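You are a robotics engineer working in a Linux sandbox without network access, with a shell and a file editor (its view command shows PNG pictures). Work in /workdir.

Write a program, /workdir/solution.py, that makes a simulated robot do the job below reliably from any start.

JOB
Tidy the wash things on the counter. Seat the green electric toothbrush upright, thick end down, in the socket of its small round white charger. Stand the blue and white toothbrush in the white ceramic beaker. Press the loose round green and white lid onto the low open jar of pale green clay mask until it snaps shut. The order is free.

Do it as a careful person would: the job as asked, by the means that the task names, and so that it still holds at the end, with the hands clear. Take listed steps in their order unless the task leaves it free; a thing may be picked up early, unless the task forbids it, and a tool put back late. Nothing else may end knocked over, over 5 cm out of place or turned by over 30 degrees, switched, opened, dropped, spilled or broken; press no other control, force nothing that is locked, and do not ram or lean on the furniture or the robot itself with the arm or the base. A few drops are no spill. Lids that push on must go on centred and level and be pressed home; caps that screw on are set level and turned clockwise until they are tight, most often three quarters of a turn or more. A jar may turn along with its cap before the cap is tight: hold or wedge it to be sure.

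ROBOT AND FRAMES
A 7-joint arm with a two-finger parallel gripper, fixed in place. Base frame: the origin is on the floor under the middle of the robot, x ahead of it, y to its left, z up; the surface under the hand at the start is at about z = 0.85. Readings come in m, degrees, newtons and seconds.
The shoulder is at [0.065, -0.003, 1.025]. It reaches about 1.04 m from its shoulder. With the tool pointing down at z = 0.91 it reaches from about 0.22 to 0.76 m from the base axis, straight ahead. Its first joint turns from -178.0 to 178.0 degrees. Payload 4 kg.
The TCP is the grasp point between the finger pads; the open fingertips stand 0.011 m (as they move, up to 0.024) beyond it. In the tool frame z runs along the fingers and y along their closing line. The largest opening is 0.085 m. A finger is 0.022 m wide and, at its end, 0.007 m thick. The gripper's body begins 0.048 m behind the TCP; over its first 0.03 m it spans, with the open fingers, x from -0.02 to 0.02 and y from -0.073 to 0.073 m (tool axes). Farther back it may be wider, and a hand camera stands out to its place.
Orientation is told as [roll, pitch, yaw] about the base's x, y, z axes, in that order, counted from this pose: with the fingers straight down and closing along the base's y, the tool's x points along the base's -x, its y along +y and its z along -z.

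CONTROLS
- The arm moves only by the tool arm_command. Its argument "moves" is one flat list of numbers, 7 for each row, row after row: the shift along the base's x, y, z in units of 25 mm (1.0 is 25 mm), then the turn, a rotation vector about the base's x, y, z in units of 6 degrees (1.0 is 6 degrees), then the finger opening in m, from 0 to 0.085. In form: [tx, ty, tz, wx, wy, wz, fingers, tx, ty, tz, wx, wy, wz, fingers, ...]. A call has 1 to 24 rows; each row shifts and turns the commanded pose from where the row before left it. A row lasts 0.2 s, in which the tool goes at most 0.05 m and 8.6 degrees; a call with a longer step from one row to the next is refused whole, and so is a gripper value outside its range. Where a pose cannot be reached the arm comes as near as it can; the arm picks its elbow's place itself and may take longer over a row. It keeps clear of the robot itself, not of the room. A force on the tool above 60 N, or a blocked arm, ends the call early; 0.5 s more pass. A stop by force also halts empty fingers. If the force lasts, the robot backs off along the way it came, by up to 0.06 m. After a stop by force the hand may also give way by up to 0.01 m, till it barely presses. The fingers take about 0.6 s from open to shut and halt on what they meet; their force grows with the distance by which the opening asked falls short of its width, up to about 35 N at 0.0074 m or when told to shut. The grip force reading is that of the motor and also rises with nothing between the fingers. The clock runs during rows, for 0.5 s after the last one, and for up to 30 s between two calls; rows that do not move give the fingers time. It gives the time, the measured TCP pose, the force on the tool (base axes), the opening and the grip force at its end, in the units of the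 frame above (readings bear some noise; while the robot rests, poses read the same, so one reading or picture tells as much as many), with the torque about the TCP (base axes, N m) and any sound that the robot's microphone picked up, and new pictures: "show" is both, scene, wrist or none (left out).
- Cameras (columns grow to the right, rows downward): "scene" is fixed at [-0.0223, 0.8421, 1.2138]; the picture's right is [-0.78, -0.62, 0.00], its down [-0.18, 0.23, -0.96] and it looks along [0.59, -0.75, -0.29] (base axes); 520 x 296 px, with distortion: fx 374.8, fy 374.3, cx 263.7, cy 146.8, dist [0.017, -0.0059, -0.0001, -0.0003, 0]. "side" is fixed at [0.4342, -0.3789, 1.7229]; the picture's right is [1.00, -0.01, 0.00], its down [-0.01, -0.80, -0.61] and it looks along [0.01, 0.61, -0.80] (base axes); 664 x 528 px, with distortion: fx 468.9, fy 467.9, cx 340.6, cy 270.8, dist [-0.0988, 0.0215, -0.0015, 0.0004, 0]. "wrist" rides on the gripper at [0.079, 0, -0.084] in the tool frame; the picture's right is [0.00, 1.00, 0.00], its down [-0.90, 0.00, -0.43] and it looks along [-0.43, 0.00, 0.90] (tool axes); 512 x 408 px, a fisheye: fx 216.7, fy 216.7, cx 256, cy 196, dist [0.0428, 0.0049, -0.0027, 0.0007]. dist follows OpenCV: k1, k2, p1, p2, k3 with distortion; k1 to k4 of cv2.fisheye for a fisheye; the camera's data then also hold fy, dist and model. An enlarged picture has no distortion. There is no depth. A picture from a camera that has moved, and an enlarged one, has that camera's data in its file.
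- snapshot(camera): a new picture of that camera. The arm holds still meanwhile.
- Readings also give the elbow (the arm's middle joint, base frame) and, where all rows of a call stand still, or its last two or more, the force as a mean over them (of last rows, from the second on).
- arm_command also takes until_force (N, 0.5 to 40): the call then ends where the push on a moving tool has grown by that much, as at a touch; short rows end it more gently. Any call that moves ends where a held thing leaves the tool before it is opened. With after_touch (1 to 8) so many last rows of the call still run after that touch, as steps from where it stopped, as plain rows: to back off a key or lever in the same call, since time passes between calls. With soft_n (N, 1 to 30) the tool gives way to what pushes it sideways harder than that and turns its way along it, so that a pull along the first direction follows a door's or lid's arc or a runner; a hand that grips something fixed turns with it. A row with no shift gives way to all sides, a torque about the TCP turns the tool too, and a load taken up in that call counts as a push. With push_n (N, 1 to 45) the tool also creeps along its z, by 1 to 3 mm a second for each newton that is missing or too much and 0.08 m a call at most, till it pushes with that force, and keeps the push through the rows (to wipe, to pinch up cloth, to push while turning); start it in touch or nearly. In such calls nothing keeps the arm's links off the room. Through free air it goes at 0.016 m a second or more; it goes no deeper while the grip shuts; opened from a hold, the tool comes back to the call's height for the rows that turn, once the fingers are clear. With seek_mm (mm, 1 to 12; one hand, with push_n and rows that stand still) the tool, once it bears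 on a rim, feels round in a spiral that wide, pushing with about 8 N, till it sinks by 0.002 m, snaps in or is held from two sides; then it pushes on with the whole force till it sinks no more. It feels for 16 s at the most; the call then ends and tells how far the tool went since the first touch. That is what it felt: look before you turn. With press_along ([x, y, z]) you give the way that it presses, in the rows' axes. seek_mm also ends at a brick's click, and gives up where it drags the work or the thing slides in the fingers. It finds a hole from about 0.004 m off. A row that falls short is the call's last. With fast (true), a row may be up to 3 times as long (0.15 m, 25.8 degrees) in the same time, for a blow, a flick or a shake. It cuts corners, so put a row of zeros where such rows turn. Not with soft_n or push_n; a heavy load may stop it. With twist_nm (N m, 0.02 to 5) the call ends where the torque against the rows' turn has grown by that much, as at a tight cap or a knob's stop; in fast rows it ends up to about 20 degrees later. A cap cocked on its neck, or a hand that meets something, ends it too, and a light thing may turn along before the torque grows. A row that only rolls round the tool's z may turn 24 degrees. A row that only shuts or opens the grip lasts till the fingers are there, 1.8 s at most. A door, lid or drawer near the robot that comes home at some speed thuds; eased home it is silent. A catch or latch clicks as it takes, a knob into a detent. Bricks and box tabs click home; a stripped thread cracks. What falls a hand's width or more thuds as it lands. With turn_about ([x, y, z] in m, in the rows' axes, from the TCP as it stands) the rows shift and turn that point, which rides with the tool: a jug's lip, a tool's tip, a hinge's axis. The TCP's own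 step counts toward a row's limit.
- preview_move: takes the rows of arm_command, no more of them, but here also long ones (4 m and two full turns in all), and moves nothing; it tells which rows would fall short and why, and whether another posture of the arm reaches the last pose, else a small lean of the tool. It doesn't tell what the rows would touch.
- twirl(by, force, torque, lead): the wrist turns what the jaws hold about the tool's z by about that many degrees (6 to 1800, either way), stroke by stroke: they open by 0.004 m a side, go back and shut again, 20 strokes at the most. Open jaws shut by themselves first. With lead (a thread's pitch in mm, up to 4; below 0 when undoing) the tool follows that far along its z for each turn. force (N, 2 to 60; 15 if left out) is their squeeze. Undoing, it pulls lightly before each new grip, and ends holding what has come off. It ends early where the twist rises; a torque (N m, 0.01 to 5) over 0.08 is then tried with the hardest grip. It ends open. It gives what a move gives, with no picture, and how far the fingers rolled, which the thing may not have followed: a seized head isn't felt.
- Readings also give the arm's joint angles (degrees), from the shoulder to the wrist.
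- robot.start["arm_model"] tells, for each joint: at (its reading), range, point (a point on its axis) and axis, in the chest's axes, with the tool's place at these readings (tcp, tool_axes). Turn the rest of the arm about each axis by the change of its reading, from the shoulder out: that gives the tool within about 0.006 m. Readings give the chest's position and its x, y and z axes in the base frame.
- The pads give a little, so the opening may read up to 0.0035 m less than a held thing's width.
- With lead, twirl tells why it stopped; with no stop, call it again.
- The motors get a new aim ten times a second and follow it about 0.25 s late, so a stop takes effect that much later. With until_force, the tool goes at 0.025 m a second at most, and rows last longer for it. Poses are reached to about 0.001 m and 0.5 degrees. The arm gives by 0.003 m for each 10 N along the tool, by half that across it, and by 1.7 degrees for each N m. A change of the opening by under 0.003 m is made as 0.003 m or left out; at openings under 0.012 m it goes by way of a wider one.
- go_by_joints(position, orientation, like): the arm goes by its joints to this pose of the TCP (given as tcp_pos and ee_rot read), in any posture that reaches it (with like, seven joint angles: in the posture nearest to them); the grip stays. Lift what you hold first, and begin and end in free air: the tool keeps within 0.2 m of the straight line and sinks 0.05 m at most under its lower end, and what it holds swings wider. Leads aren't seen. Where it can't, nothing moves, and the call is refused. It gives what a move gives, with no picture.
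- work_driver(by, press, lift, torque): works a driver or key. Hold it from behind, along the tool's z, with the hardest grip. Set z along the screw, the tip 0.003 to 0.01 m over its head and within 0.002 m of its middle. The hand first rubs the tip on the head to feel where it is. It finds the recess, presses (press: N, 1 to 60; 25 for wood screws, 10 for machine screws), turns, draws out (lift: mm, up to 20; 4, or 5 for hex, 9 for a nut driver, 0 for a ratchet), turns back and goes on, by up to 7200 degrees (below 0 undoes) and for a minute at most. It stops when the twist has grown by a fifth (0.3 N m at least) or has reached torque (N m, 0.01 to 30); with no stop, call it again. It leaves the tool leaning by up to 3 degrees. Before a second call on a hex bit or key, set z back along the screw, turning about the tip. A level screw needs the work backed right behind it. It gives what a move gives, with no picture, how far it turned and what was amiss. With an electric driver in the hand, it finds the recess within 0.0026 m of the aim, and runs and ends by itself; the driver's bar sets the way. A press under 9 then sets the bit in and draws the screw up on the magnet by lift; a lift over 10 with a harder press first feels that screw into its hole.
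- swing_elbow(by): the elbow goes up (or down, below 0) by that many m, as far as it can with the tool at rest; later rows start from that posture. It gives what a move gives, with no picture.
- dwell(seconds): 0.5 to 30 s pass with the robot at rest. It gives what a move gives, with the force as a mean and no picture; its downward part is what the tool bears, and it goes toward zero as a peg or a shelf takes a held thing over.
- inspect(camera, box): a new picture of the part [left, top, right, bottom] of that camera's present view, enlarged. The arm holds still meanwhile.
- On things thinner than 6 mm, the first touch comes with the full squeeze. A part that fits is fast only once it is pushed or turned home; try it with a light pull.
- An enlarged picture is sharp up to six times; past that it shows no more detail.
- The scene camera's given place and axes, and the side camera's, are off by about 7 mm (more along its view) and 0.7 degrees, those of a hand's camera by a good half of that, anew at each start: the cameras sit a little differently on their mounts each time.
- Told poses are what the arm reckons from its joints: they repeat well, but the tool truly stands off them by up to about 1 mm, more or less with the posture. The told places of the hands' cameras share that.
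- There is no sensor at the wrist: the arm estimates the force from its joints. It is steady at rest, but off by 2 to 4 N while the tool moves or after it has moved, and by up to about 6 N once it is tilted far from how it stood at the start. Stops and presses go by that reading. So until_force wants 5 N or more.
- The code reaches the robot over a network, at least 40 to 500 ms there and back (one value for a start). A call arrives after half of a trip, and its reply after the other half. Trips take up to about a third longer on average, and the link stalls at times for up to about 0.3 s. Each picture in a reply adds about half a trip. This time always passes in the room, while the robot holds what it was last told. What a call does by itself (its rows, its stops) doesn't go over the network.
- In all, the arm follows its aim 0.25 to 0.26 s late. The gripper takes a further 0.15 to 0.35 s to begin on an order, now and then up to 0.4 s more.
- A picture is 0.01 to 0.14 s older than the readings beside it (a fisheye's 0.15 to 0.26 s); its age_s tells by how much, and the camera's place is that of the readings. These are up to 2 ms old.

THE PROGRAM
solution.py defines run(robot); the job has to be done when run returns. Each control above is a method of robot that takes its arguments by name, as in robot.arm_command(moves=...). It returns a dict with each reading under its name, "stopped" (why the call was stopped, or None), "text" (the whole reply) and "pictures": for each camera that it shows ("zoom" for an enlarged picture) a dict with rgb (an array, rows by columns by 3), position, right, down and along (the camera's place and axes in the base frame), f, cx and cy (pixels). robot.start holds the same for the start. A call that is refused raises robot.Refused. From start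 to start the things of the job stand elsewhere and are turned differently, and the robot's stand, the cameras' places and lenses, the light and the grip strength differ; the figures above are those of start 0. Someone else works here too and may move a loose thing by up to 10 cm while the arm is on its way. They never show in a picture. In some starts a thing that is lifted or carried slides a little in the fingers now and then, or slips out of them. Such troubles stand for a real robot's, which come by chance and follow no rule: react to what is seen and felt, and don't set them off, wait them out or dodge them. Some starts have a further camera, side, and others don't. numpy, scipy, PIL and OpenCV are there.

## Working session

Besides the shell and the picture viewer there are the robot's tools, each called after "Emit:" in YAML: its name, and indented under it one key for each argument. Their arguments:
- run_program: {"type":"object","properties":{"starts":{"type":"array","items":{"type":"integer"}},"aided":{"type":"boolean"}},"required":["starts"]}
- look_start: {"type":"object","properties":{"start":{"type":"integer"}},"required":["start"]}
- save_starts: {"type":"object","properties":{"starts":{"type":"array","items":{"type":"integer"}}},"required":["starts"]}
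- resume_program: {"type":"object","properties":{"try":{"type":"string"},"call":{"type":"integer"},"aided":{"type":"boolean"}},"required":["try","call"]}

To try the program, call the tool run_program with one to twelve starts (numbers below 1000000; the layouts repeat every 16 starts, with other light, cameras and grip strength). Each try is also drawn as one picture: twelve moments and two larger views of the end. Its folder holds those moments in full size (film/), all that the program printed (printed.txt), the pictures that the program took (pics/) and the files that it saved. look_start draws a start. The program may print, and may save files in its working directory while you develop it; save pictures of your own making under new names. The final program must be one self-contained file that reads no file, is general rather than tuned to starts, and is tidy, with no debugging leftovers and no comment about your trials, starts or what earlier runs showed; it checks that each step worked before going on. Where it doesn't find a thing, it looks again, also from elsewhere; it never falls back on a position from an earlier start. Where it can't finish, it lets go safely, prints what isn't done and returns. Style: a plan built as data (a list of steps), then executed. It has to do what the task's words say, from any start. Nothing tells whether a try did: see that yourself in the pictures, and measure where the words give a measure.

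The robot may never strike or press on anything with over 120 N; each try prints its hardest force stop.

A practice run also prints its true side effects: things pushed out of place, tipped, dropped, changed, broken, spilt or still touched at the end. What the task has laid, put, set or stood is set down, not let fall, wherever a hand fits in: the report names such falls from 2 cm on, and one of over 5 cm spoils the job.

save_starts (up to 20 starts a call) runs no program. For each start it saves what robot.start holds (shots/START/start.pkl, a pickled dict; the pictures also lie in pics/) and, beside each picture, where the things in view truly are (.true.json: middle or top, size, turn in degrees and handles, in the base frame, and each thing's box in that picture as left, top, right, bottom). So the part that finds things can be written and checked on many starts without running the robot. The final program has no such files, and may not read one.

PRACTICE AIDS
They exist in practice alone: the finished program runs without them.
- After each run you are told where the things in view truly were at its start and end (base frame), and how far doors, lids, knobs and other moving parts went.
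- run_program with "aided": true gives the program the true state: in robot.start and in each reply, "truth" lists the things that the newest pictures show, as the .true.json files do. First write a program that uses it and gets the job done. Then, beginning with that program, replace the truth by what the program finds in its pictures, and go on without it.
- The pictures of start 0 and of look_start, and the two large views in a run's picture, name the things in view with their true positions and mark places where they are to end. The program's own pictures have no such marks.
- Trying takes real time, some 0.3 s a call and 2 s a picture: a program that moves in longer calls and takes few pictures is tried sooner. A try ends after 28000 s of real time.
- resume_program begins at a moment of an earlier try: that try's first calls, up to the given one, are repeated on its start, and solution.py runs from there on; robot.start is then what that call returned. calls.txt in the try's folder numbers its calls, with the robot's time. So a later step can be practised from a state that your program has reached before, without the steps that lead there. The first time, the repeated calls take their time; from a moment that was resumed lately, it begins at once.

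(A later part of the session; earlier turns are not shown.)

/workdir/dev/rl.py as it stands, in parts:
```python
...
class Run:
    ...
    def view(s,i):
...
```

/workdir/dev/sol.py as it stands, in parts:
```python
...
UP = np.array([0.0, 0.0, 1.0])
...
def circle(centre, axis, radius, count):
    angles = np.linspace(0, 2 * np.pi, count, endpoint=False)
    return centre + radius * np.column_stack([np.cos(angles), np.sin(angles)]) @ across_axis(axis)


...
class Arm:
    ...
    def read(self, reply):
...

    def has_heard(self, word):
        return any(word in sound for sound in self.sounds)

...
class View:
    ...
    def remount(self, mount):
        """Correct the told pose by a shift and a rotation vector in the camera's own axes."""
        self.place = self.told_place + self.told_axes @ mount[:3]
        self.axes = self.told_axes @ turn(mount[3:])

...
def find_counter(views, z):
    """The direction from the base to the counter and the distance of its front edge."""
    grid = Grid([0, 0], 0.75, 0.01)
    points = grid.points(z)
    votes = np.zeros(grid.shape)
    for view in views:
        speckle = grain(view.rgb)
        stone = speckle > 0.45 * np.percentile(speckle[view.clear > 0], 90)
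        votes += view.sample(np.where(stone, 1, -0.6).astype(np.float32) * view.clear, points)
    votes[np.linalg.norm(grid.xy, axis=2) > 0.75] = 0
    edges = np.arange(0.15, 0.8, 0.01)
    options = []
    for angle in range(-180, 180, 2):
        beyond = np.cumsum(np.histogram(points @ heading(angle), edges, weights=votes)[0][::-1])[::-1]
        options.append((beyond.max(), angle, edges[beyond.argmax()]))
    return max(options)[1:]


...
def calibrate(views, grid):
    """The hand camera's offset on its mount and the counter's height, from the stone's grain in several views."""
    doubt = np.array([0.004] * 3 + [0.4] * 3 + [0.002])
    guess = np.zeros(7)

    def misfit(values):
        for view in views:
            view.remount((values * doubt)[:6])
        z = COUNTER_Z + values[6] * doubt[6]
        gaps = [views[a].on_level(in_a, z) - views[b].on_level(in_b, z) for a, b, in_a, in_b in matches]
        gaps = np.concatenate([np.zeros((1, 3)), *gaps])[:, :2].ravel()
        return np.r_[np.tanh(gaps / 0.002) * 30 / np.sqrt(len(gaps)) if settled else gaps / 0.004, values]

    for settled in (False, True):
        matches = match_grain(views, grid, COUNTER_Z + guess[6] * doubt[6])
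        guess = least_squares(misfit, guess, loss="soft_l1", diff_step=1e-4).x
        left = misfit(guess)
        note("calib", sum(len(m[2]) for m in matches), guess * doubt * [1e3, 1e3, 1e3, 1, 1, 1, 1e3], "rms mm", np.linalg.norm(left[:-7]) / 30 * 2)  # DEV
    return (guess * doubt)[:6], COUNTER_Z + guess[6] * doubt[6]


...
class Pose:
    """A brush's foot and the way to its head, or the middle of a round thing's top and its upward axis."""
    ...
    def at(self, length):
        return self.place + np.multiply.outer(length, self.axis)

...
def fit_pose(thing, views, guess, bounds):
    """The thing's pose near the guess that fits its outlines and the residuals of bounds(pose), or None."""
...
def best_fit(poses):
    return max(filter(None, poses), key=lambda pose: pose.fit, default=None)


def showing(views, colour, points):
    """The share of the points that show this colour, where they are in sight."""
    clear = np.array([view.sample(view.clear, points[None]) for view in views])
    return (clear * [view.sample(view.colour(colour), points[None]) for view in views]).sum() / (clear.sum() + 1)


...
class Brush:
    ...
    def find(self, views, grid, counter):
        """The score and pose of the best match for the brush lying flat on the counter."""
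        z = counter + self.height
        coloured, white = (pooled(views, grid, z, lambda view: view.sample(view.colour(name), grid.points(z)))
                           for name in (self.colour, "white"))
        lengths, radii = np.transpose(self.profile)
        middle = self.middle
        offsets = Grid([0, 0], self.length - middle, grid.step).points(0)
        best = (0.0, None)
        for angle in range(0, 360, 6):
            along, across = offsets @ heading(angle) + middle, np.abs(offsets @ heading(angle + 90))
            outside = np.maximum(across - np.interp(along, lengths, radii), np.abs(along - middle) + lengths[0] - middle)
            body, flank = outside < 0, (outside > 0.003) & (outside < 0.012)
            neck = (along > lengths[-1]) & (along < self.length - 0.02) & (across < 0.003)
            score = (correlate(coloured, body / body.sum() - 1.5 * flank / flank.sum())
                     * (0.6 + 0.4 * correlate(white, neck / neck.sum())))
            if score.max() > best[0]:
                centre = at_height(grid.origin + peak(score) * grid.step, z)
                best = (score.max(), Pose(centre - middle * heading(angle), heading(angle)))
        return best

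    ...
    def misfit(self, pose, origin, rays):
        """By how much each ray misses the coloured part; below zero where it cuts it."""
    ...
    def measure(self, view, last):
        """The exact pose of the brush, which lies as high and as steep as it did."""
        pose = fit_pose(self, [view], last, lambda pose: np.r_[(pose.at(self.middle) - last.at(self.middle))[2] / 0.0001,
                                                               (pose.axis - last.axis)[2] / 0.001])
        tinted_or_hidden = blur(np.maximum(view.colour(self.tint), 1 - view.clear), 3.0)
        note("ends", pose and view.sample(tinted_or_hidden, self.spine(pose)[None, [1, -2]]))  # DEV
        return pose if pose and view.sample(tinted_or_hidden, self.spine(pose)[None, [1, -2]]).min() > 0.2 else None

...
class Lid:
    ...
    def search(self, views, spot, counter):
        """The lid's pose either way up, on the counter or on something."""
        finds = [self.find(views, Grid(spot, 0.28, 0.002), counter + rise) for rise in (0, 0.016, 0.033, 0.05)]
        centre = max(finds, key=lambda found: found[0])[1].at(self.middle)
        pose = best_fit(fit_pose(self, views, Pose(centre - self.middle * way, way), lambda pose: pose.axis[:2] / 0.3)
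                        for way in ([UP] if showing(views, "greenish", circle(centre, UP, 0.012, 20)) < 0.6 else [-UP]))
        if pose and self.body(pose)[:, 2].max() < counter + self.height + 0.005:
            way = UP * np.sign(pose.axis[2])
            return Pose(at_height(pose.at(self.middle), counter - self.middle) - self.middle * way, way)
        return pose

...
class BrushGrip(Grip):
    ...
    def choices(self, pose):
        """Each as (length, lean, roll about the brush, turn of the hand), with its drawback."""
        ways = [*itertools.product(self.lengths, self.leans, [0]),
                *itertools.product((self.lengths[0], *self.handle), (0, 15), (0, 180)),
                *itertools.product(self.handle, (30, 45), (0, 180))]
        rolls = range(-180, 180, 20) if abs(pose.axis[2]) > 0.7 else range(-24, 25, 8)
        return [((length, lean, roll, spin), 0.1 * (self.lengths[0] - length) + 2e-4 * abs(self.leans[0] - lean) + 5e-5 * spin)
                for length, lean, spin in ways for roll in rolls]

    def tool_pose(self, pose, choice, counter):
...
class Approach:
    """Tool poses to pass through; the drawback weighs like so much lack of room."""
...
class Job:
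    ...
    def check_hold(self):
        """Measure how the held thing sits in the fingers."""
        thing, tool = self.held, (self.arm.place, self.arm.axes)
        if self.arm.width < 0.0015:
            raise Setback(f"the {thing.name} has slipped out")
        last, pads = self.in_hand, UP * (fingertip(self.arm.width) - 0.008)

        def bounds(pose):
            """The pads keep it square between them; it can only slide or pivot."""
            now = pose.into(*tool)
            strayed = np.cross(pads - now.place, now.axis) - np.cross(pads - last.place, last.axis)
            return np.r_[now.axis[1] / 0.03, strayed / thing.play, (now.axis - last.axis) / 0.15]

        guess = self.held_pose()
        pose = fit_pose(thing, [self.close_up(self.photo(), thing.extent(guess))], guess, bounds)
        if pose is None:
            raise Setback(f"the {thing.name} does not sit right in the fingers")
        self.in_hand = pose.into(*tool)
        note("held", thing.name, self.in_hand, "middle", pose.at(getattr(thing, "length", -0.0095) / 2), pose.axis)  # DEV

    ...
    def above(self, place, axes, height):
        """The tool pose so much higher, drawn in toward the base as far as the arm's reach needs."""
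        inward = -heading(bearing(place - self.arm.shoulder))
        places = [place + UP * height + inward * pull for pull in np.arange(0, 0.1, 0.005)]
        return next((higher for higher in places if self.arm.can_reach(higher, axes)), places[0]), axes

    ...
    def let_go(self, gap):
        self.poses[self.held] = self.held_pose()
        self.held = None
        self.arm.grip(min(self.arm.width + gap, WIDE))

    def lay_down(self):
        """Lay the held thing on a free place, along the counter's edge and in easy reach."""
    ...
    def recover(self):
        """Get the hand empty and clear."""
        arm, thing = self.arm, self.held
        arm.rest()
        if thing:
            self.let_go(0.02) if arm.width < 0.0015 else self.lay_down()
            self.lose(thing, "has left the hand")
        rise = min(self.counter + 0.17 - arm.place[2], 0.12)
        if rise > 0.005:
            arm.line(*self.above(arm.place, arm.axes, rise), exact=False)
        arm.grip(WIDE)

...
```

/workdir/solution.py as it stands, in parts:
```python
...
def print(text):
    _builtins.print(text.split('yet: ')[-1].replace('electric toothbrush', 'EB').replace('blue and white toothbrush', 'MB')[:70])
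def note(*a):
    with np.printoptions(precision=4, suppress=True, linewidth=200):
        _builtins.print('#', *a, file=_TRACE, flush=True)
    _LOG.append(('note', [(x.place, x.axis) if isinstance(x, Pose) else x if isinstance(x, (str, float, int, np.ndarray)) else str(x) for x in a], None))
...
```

```bash
cd /workdir/dev && cat src/g_steps.py; cat wrap.py; cat st.sh tr.sh
```

```text
# --------------------------------------------------------------------------------------------- the steps

SOCKET_DEPTH, BEAKER_DEPTH = 0.027, 0.098
LID_SHUT_HEIGHT = 0.053


def locate(job, *things):
    """Survey the counter, again and from elsewhere if need be, till all these things are known."""
    for thing in things:
        if thing not in job.poses and thing in job.lost_at:
            job.search(thing)
    for tour in TOURS:
        if any(thing not in job.poses for thing in things):
            job.survey(tour)
    for thing in things:
        if thing not in job.poses:
            raise Impasse(f"the {thing.name} is nowhere to be seen")


def ways_to_grip(job, thing):
    grip, pose = GRIPS[thing], job.poses[thing]
    for choice, drawback in grip.choices(pose):
        place, axes = grip.tool_pose(pose, choice, job.counter)
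        if axes[2, 2] < -0.4 and job.arm.can_reach(place, axes):
            drawback += grip.askew * abs(angle_between(axes[:, 1], UP) - 90)
            drawback += 0 if grip.serves(job, pose, choice) else MAKESHIFT
            drawback += sum(0.02 * (failed[0] == choice[0]) + 0.01 * (failed[1:] == choice[1:])
                            for failed in job.failed_grips[thing])
            yield Approach([job.above(place, axes, 0.10), job.above(place, axes, 0.035), (place, axes)], drawback, choice)


def pick_up(job, thing):
    arm, grip = job.arm, GRIPS[thing]
    arm.grip(grip.opening)
    choice = job.travel(ways_to_grip(job, thing), but=[thing]).choice
    job.failed_grips[thing].append(choice)      # till it proves good
    for height in (0.035, 0.02):
        job.sight(thing)
        place, axes = grip.tool_pose(job.poses[thing], choice, job.counter)
        arm.line(*job.above(place, axes, height))
    if arm.feel(place - UP * grip.probe - arm.place):
        note("touched", arm.place[2] - place[2])  # DEV
        if arm.place[2] > place[2] + 0.012:
            raise job.lose(thing, "cannot be got between the fingers")
        place = at_height(place, arm.place[2] + 0.0012)
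    if grip.probe or arm.place[2] < place[2] - 0.001:
        arm.line(place, axes)
    arm.grip(0.0)
    if not grip.widths[0] < arm.width < grip.widths[1]:
        arm.grip(grip.opening)
        raise job.lose(thing, "is not between the fingers")
    job.failed_grips[thing].clear()
    lay = job.poses.pop(thing)
    job.held, job.in_hand = thing, lay.into(arm.place, arm.axes)
    note("grasped", job.in_hand)  # DEV
    arm.line(*job.above(arm.place, arm.axes, 0.035), speed=0.1, exact=False)
    if not grip.serves(job, lay, choice):
        raise Setback(f"the {thing.name} has to be laid down and gripped anew")
    job.check_hold()


def upright_axes(job, yaw, lean):
    """The axis of the held brush, leaning away from the hand, and the tool's axes that go with it."""
    axis = turn(heading(yaw + 90) * lean) @ UP
    return axis, job.holding_at(Pose(np.zeros(3), axis), tool_axes(yaw, -45))[1]


def reach_drawback(job, yaw, pose):
    """Reaching in squarely from the counter's front, with little rolling of the wrist, is best."""
    return 6e-5 * abs(wrap(yaw - job.inward)) + 1e-5 * abs(job.arm.posture(*pose)[2] - job.arm.roll)


def reach_yaws(place):
    """Straight outward the wrist is at its end stop, so the hand comes in from one side or the other."""
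    return [bearing(place) + side * angle for side in (1, -1) for angle in (20, 30, 40, 50, 60)]


def carry_to_charger(job):
    rim, approaches = job.poses[CHARGER].place, []
    for yaw in reach_yaws(rim):
        axis, axes = upright_axes(job, yaw, 0)
        feet = (rim + UP * 0.085 - 0.03 * heading(yaw), rim + UP * 0.035, rim - UP * SOCKET_DEPTH)
        poses = [job.holding_at(Pose(foot, axis), axes) for foot in feet]
        approaches.append(Approach(poses, reach_drawback(job, yaw, poses[0])))
    job.travel(approaches, but=[CHARGER])
    job.sight(CHARGER)


def seat_in_charger(job):
    arm = job.arm
    for nudge in (0.0, 0.0, 0.003, -0.003):
        for height in (0.035, 0.008):
            job.check_hold()
            aim = job.poses[CHARGER].place + nudge * heading(bearing(arm.axes[:, 2]))
            arm.line(*job.holding_at(Pose(aim + UP * height, UP)), speed=0.08)
            if height > 0.02:
                job.sight(CHARGER)
        touched = arm.feel(-UP * (0.008 + SOCKET_DEPTH + 0.015))
        note("seated at", job.held_pose())  # DEV
        if touched and abs(job.held_pose().place[2] - aim[2] + SOCKET_DEPTH) < 0.007:
            job.let_go(0.025)
            return
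        arm.line(arm.place + UP * (aim[2] + 0.03 - job.held_pose().place[2]), speed=0.08)
    raise Setback("the electric toothbrush does not go into the socket")


BRUSH_LEAN = 14


def beaker_path(job, rim, yaw):
    """Tool poses with the brush's foot over the beaker and on the middle of its floor, leaning toward the far rim."""
    axis, axes = upright_axes(job, yaw, BRUSH_LEAN)
    return [job.holding_at(Pose(rim + UP * height, axis), axes) for height in (0.025, 0.002 - BEAKER_DEPTH)]


def carry_to_beaker(job):
    rim, approaches = job.poses[BEAKER].place, []
    for yaw in reach_yaws(rim):
        over, down = beaker_path(job, rim, yaw)
        lookout = over[0] - 0.06 * heading(yaw) + UP * 0.01, over[1]
        approaches.append(Approach([lookout, over, down], reach_drawback(job, yaw, lookout)))
    job.travel(approaches, but=[BEAKER])
    job.sight(BEAKER)


def stand_in_beaker(job):
    arm = job.arm
    job.check_hold()
    over, down = beaker_path(job, job.poses[BEAKER].place, bearing(-arm.axes[:, 0]))
    arm.line(*over, speed=0.08)
    arm.feel(down[0] - arm.place, step=0.005)
    if arm.place[2] > down[0][2] + 0.015:
        raise Setback("the toothbrush does not reach the beaker's floor")
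    job.let_go(0.025)


def draw_back(job):
    """Take the open fingers off a standing brush, along their own length."""
    arm = job.arm
    arm.line(arm.place - 0.07 * arm.axes[:, 2], speed=0.08)
    arm.opening = WIDE
    arm.line(arm.place - 0.03 * arm.axes[:, 2] + UP * 0.06)


def check_charger(job):
    seated = Pose(job.poses[CHARGER].place - UP * SOCKET_DEPTH, UP)
    view = job.close_up(job.photo(), ELECTRIC.extent(seated))
    pose = fit_pose(ELECTRIC, [view], seated, lambda pose: (pose.place - seated.place) / [0.001, 0.001, 0.0002])
    note("standing", pose)  # DEV
    if not (pose and pose.is_near(seated, 0.012, 15)):
        raise job.lose(ELECTRIC, "is not seen upright in the charger")
    job.poses[ELECTRIC] = pose


def check_beaker(job):
    rim = job.poses[BEAKER].place
    grid = Grid(rim, BEAKER.inner, 0.001)
    view = job.photo()
    blue = view.sample(view.colour("blue"), grid.points(rim[2])) > 0.5
    area = blue[np.linalg.norm(grid.xy - rim[:2], axis=2) < BEAKER.inner].sum() * grid.step ** 2
    note("blue area mm2", area * 1e6)  # DEV
    if area < 0.008 ** 2:
        raise job.lose(MANUAL, "is not seen in the beaker")


def carry_to_jar(job):
    rim, approaches = job.poses[JAR].place, []
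    for yaw in range(30, 331, 15):
        place, axes = job.holding_at(Pose(rim + UP * LID.height, UP), tool_axes(bearing(rim) + yaw, 0))
        lookout = job.above(place - 0.07 * heading(bearing(axes[:, 0])), axes, 0.025)
        drawback = (3e-5 * abs(yaw - 180 - job.arm.roll) + 0.03 * apart(lookout[0], job.arm.place)
                    + 0.3 * max(0.1 - job.depth(lookout[0]), 0))
        approaches.append(Approach([lookout, job.above(place, axes, 0.01), (place, axes)], drawback))
    job.travel(approaches, but=[JAR])
    job.sight(JAR)


def shut_lid(job):
    return Pose(at_height(job.poses[JAR].place, job.counter + LID_SHUT_HEIGHT), UP)


def set_lid_on(job):
    """Lower the lid onto the jar, and let go only once it is seen to sit there level."""
    arm = job.arm
    for slack in (0.002, 0.003, 0.004):
        for height in (0.020, 0.008):
            job.check_hold()
            arm.line(*job.holding_at(Pose(shut_lid(job).at(height), UP)), speed=0.08)
        arm.sounds.clear()
        touched = arm.feel(-UP * 0.020, step=0.0015)
        job.check_hold()
        note("lid on at", job.held_pose(), shut_lid(job).place)  # DEV
        if arm.has_heard("snap") or touched and job.held_pose().is_near(shut_lid(job), slack, 1500 * slack):
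            job.let_go(0.02)
            arm.line(*job.above(arm.place, arm.axes, 0.035), speed=0.08)
            return
        arm.line(*job.above(arm.place, arm.axes, 0.03), speed=0.08, exact=False)
        carry_to_jar(job)
    raise Setback("the lid does not settle on the jar")


def check_lid(job):
    shut = shut_lid(job)
    pose = fit_pose(LID, [job.close_up(job.photo(), LID.extent(shut))], shut, lambda pose: pose.axis[:2] / 0.3)
    note("lid on jar", pose, shut.place)  # DEV
    if not (pose and pose.is_near(shut, 0.006, 8)):
        raise job.lose(LID, "does not lie squarely on the jar")
    job.poses[LID] = pose


def press_lid(job):
    """Press on its middle with the shut fingers, as upright as the arm's reach allows."""
    arm = job.arm
    arm.grip(0.0)
    for share in np.linspace(1, 0, 6):
        axes = turn(share * turn_onto(arm.axes[:, 2], -UP)) @ arm.axes
        place = job.poses[LID].place + UP * 0.005 - fingertip(0) * axes[:, 2]
        if arm.can_reach(place + UP * 0.02, axes):
            break
    arm.line(place, axes, speed=0.08)
    arm.feel(-UP * 0.015, step=0.0015)
    for force in (20, 32, 45):
        arm.push(force)
        if arm.has_heard("snap"):
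            break
    arm.ease_off()
    arm.opening = WIDE
    arm.line(*job.above(arm.place, arm.axes, 0.02))
    if not arm.has_heard("snap"):
        raise Setback("the lid has not snapped shut")


# ---------------------------------------------------------------------------------------------- the plan

PLAN = [
    ("seat the electric toothbrush in its charger", [
        (locate, ELECTRIC, CHARGER), (pick_up, ELECTRIC), (carry_to_charger,), (seat_in_charger,), (draw_back,),
        (check_charger,)]),
    ("stand the toothbrush in the beaker", [
        (locate, MANUAL, BEAKER), (pick_up, MANUAL), (carry_to_beaker,), (stand_in_beaker,), (draw_back,),
        (check_beaker,)]),
    ("press the lid onto the jar", [
        (locate, LID, JAR), (pick_up, LID), (carry_to_jar,), (set_lid_on,), (check_lid,), (press_lid,),
        (check_lid,)]),
]
ATTEMPTS = 10


def clear_hand(job):
    for _ in range(3):
        try:
            return job.recover()
        except (Setback, job.robot.Refused) as setback:
            print(f"Could not clear the hand yet: {setback}.")
            note("RECOVER FAILED", setback)  # DEV


def do_chore(job, chore, steps):
    for _ in range(ATTEMPTS):
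        try:
            for step, *arguments in steps:
                note("STEP", step.__name__)  # DEV
                step(job, *arguments)
            return True
        except (Setback, job.robot.Refused) as setback:
            print(f"Could not {chore} yet: {setback}.")
            note("SETBACK", setback)  # DEV
            clear_hand(job)
            if isinstance(setback, Impasse):
                break
    return False


def run(robot):
    job = Job(robot)
    undone = [chore for chore, steps in PLAN if not do_chore(job, chore, steps)]
    clear_hand(job)
    print("Not done: " + "; ".join(undone) if undone else "All done.")


import pickle as _pickle, time as _time, builtins as _builtins, traceback as _traceback
_LOG = []
_TRACE = open('trace.txt', 'w')
_NAMES = ('electric toothbrush', 'toothbrush', 'clay mask jar', 'charging cup', 'brush mug', 'lid')
def print(text):
    _builtins.print(text.split('yet: ')[-1].replace('electric toothbrush', 'EB').replace('blue and white toothbrush', 'MB')[:70])
def note(*a):
    with np.printoptions(precision=4, suppress=True, linewidth=200):
        _builtins.print('#', *a, file=_TRACE, flush=True)
    _LOG.append(('note', [(x.place, x.axis) if isinstance(x, Pose) else x if isinstance(x, (str, float, int, np.ndarray)) else str(x) for x in a], None))
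class _Spy:
    def __init__(self, robot):
        self._r = robot; self.start = robot.start; self.Refused = robot.Refused; self.seen = {}
        _LOG.append(('start', {}, dict(robot.start)))
    def __getattr__(self, name):
        def call(**kw):
            try:
                r = getattr(self._r, name)(**kw)
            except self.Refused as e:
                note('REFUSED', name, e); raise
            _LOG.append((name, kw, dict(r)))
            opts = {k: v for k, v in kw.items() if k != 'moves' and name != 'go_by_joints'}
            text = ' '.join(l for l in r['text'].split('\n') if not l.startswith(('chest', 'elbow', 'joints allow', 'torque', 'mean force')))
            for a, b in (('tcp_pos: ', ''), ('ee_rot: ', ''), ('grip_width:', 'w'), ('grip_force:', 'g'), ('joint angles:', 'q'), ('force:', 'F'), (', ', ' ')): text = text.replace(a, b)
            _builtins.print(len(_LOG) - 1, name[:4], len(kw.get('moves', [])) // 7, opts or '', text[:420], file=_TRACE, flush=True)
            for t in r.get('truth') or []:
                if t['name'] in _NAMES and (t['name'] != 'lid' or t['size'][0] > 0.05):
                    now = (t.get('centre', t.get('top')), t.get('yaw'), t.get('tilt'))
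                    if self.seen.get(t['name']) != now:
                        self.seen[t['name']] = now
                        _builtins.print('   TRUE', t['name'], *now, file=_TRACE, flush=True)
                elif t['name'] in ('tumbler', 'hair dryer', 'guest tray', 'mouthwash bottle', 'nail brush') or 'bottle' in t['name']:
                    known = self.seen.setdefault('other ' + t['name'], [])
                    gaps = [np.linalg.norm(np.subtract(t['centre'], k)) for k in known]
                    if not gaps or (min(gaps) > 0.06 and t['name'] == 'tumbler' and len(known) < 2): known.append(t['centre'])
                    elif min(gaps) > 0.0018:
                        known[int(np.argmin(gaps))] = t['centre']
                        _builtins.print('   NUDGED', t['name'], t['centre'], round(min(gaps), 3), file=_TRACE, flush=True)
            r = dict(r); r.pop('truth', None)
            return r
        return call
_run = run
def run(robot):
    try:
        _run(_Spy(robot))
    finally:
        _pickle.dump([e for e in _LOG if e[0] != 'note' or True], open('calls.pkl', 'wb'))
#!/bin/bash
for d in "$@"; do echo -n "$d: "; grep -n "STEP\|SETBACK\|REFUSED\|RECOVER\|NUDGED" /workdir/runs/$d/trace.txt | sed 's/# STEP //; s/# SETBACK/!!/' | sed "s,electric toothbrush,EB,; s,blue and white toothbrush,MB," | tr '\n' ';' | cut -c1-1500; echo; done
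#!/bin/bash
# tr.sh run from to [width]
sed -n "$2,$3p" /workdir/runs/$1/trace.txt | grep -v " snap 0\| prev [0-9]*  every\| insp 0" | sed 's/Pose(place=array(//; s/axis=array(//; s/  */ /g; s/, / /g; s/\[ /[/g; s/the force on the tool changed.*/TOUCH/; s/ q \[[^]]*\]//; s/ g [0-9.]*//; s/ arm_//' | cut -c1-${4:-190}
```

```bash
cd /workdir/dev && python3 - <<'EOF'
import re
def sub(path, old, new):
    s = open(path).read()
    assert s.count(old) == 1, (path, old, s.count(old))
    open(path, 'w').write(s.replace(old, new))

sub('src/d_calib.py', '''        left = misfit(guess)
        note("calib", sum(len(m[2]) for m in matches), guess * doubt * [1e3, 1e3, 1e3, 1, 1, 1, 1e3], "rms mm", np.linalg.norm(left[:-7]) / 30 * 2)  # DEV
    return''', '''        for view in views:
            view.remount((guess * doubt)[:6])
        note("calib", sum(len(m[2]) for m in matches), guess * doubt * [1e3, 1e3, 1e3, 1, 1, 1, 1e3], "rms mm", np.linalg.norm(misfit(guess)[:-7]) / 30 * 2)  # DEV
    return''')
sub('src/e_things.py', '''            outside = np.maximum(across - np.interp(along, lengths, radii), np.abs(along - middle) + lengths[0] - middle)
''', '''            beyond_ends = np.abs(along - middle) + lengths[0] - middle
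            outside = np.maximum(across - np.interp(along, lengths, radii), beyond_ends)
''')
sub('src/e_things.py', '''        pose = fit_pose(self, [view], last, lambda pose: np.r_[(pose.at(self.middle) - last.at(self.middle))[2] / 0.0001,
                                                               (pose.axis - last.axis)[2] / 0.001])
''', '''        def bounds(pose):
            return np.r_[(pose.at(self.middle) - last.at(self.middle))[2] / 0.0001, (pose.axis - last.axis)[2] / 0.001]

        pose = fit_pose(self, [view], last, bounds)
''')
sub('src/e_things.py', '''        pose = best_fit(fit_pose(self, views, Pose(centre - self.middle * way, way), lambda pose: pose.axis[:2] / 0.3)
                        for way in ([UP] if showing(views, "greenish", circle(centre, UP, 0.012, 20)) < 0.6 else [-UP]))
''', '''        way = UP if showing(views, "greenish", circle(centre, UP, 0.012, 20)) < 0.6 else -UP
        pose = fit_pose(self, views, Pose(centre - self.middle * way, way), lambda pose: pose.axis[:2] / 0.3)
''')
sub('src/f_job.py', '''        return [((length, lean, roll, spin), 0.1 * (self.lengths[0] - length) + 2e-4 * abs(self.leans[0] - lean) + 5e-5 * spin)
''', '''        return [((length, lean, roll, spin),
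                 0.1 * (self.lengths[0] - length) + 2e-4 * abs(self.leans[0] - lean) + 5e-5 * spin)
''')
sub('src/f_job.py', '''            self.let_go(0.02) if arm.width < 0.0015 else self.lay_down()
''', '''            if arm.is_empty():
                self.let_go(0.02)
            else:
                self.lay_down()
''')
sub('src/f_job.py', '''        if self.arm.width < 0.0015:
''', '''        if self.arm.is_empty():
''')
sub('src/b_arm.py', '''    def has_heard(self, word):''', '''    def is_empty(self):
        """Whether the shut fingers meet each other."""
        return self.width < 0.0015

    def has_heard(self, word):''')
sub('src/g_steps.py', '''            yield Approach([job.above(place, axes, 0.10), job.above(place, axes, 0.035), (place, axes)], drawback, choice)
''', '''            poses = [job.above(place, axes, 0.10), job.above(place, axes, 0.035), (place, axes)]
            yield Approach(poses, drawback, choice)
''')
EOF
cat > build.sh <<'EOF'
#!/bin/bash
cd /workdir
python3 - <<'PY'
import glob
parts = [open(p).read().strip('\n') for p in sorted(glob.glob('/workdir/dev/src/*.py'))]
open('/workdir/dev/sol.py', 'w').write('\n\n\n'.join(parts) + '\n')
PY
if [ "$1" = final ]; then grep -v '# DEV$' dev/sol.py > solution.py; elif [ -n "$1" ]; then cat dev/sol.py "$@" > solution.py; fi
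EOF
./build.sh final; cd /workdir; awk 'length > 120 {print FILENAME": "FNR": "length}' solution.py; grep -n "note(\|DEV\|truth\|open(\|pickle" solution.py; python3 - <<'EOF'
import ast, collections, re
src = open('/workdir/solution.py').read()
tree = ast.parse(src)
names = collections.Counter(re.findall(r'[A-Za-z_][A-Za-z_0-9]*', src))
defs = set()
for n in ast.walk(tree):
    if isinstance(n, (ast.FunctionDef, ast.ClassDef)): defs.add(n.name)
    elif isinstance(n, ast.Name) and isinstance(n.ctx, ast.Store): defs.add(n.id)
    elif isinstance(n, ast.Attribute) and isinstance(n.ctx, ast.Store): defs.add(n.attr)
    elif isinstance(n, ast.alias): defs.add((n.asname or n.name).split('.')[-1])
print('once only', [d for d in defs if names[d] == 1])
for f in ast.walk(tree):
    if isinstance(f, ast.FunctionDef):
        stored = {n.id for n in ast.walk(f) if isinstance(n, ast.Name) and isinstance(n.ctx, ast.Store)} | {a.arg for a in f.args.args}
        loaded = {n.id for n in ast.walk(f) if isinstance(n, ast.Name) and isinstance(n.ctx, ast.Load)}
        un = stored - loaded - {'_', 'self'}
        if un: print(f.name, un)
import solution
print(len(src.splitlines()))
EOF
grep -n "^# ---" solution.py | awk '{print length($0)}' | tr '\n' ' '
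```

```text
once only []
serves {'pose', 'job'}
1493
108 109 109 109 109 112 109 110 110 
```

```bash
cd /workdir/dev && python3 - <<'EOF'
import re, glob
for p in glob.glob('src/*.py'):
    s = open(p).read()
    s = re.sub(r'^# -{20,} (.*)$', lambda m: '# ' + '-' * (117 - len(m.group(1))) + ' ' + m.group(1), s, flags=re.M)
    open(p, 'w').write(s)
EOF
./build.sh dev/wrap.py; cd /workdir; grep -n "^# ---" solution.py | cut -c1-8,100-; python3 -c "import ast; ast.parse(open('solution.py').read())"; rm -f trace.txt; ls
```

```text
30:# ------------------ geometry
116:# ------------------ the hand
151:# ------------------- the arm
322:# ------------------ pictures
505:# ---------------- the things
898:# ----------------- the grips
986:# --------- seeing and moving
1237:# ----------------- the steps
1470:# ------------------ the plan
dev
pics
runs
shots
solution.py
start0
```

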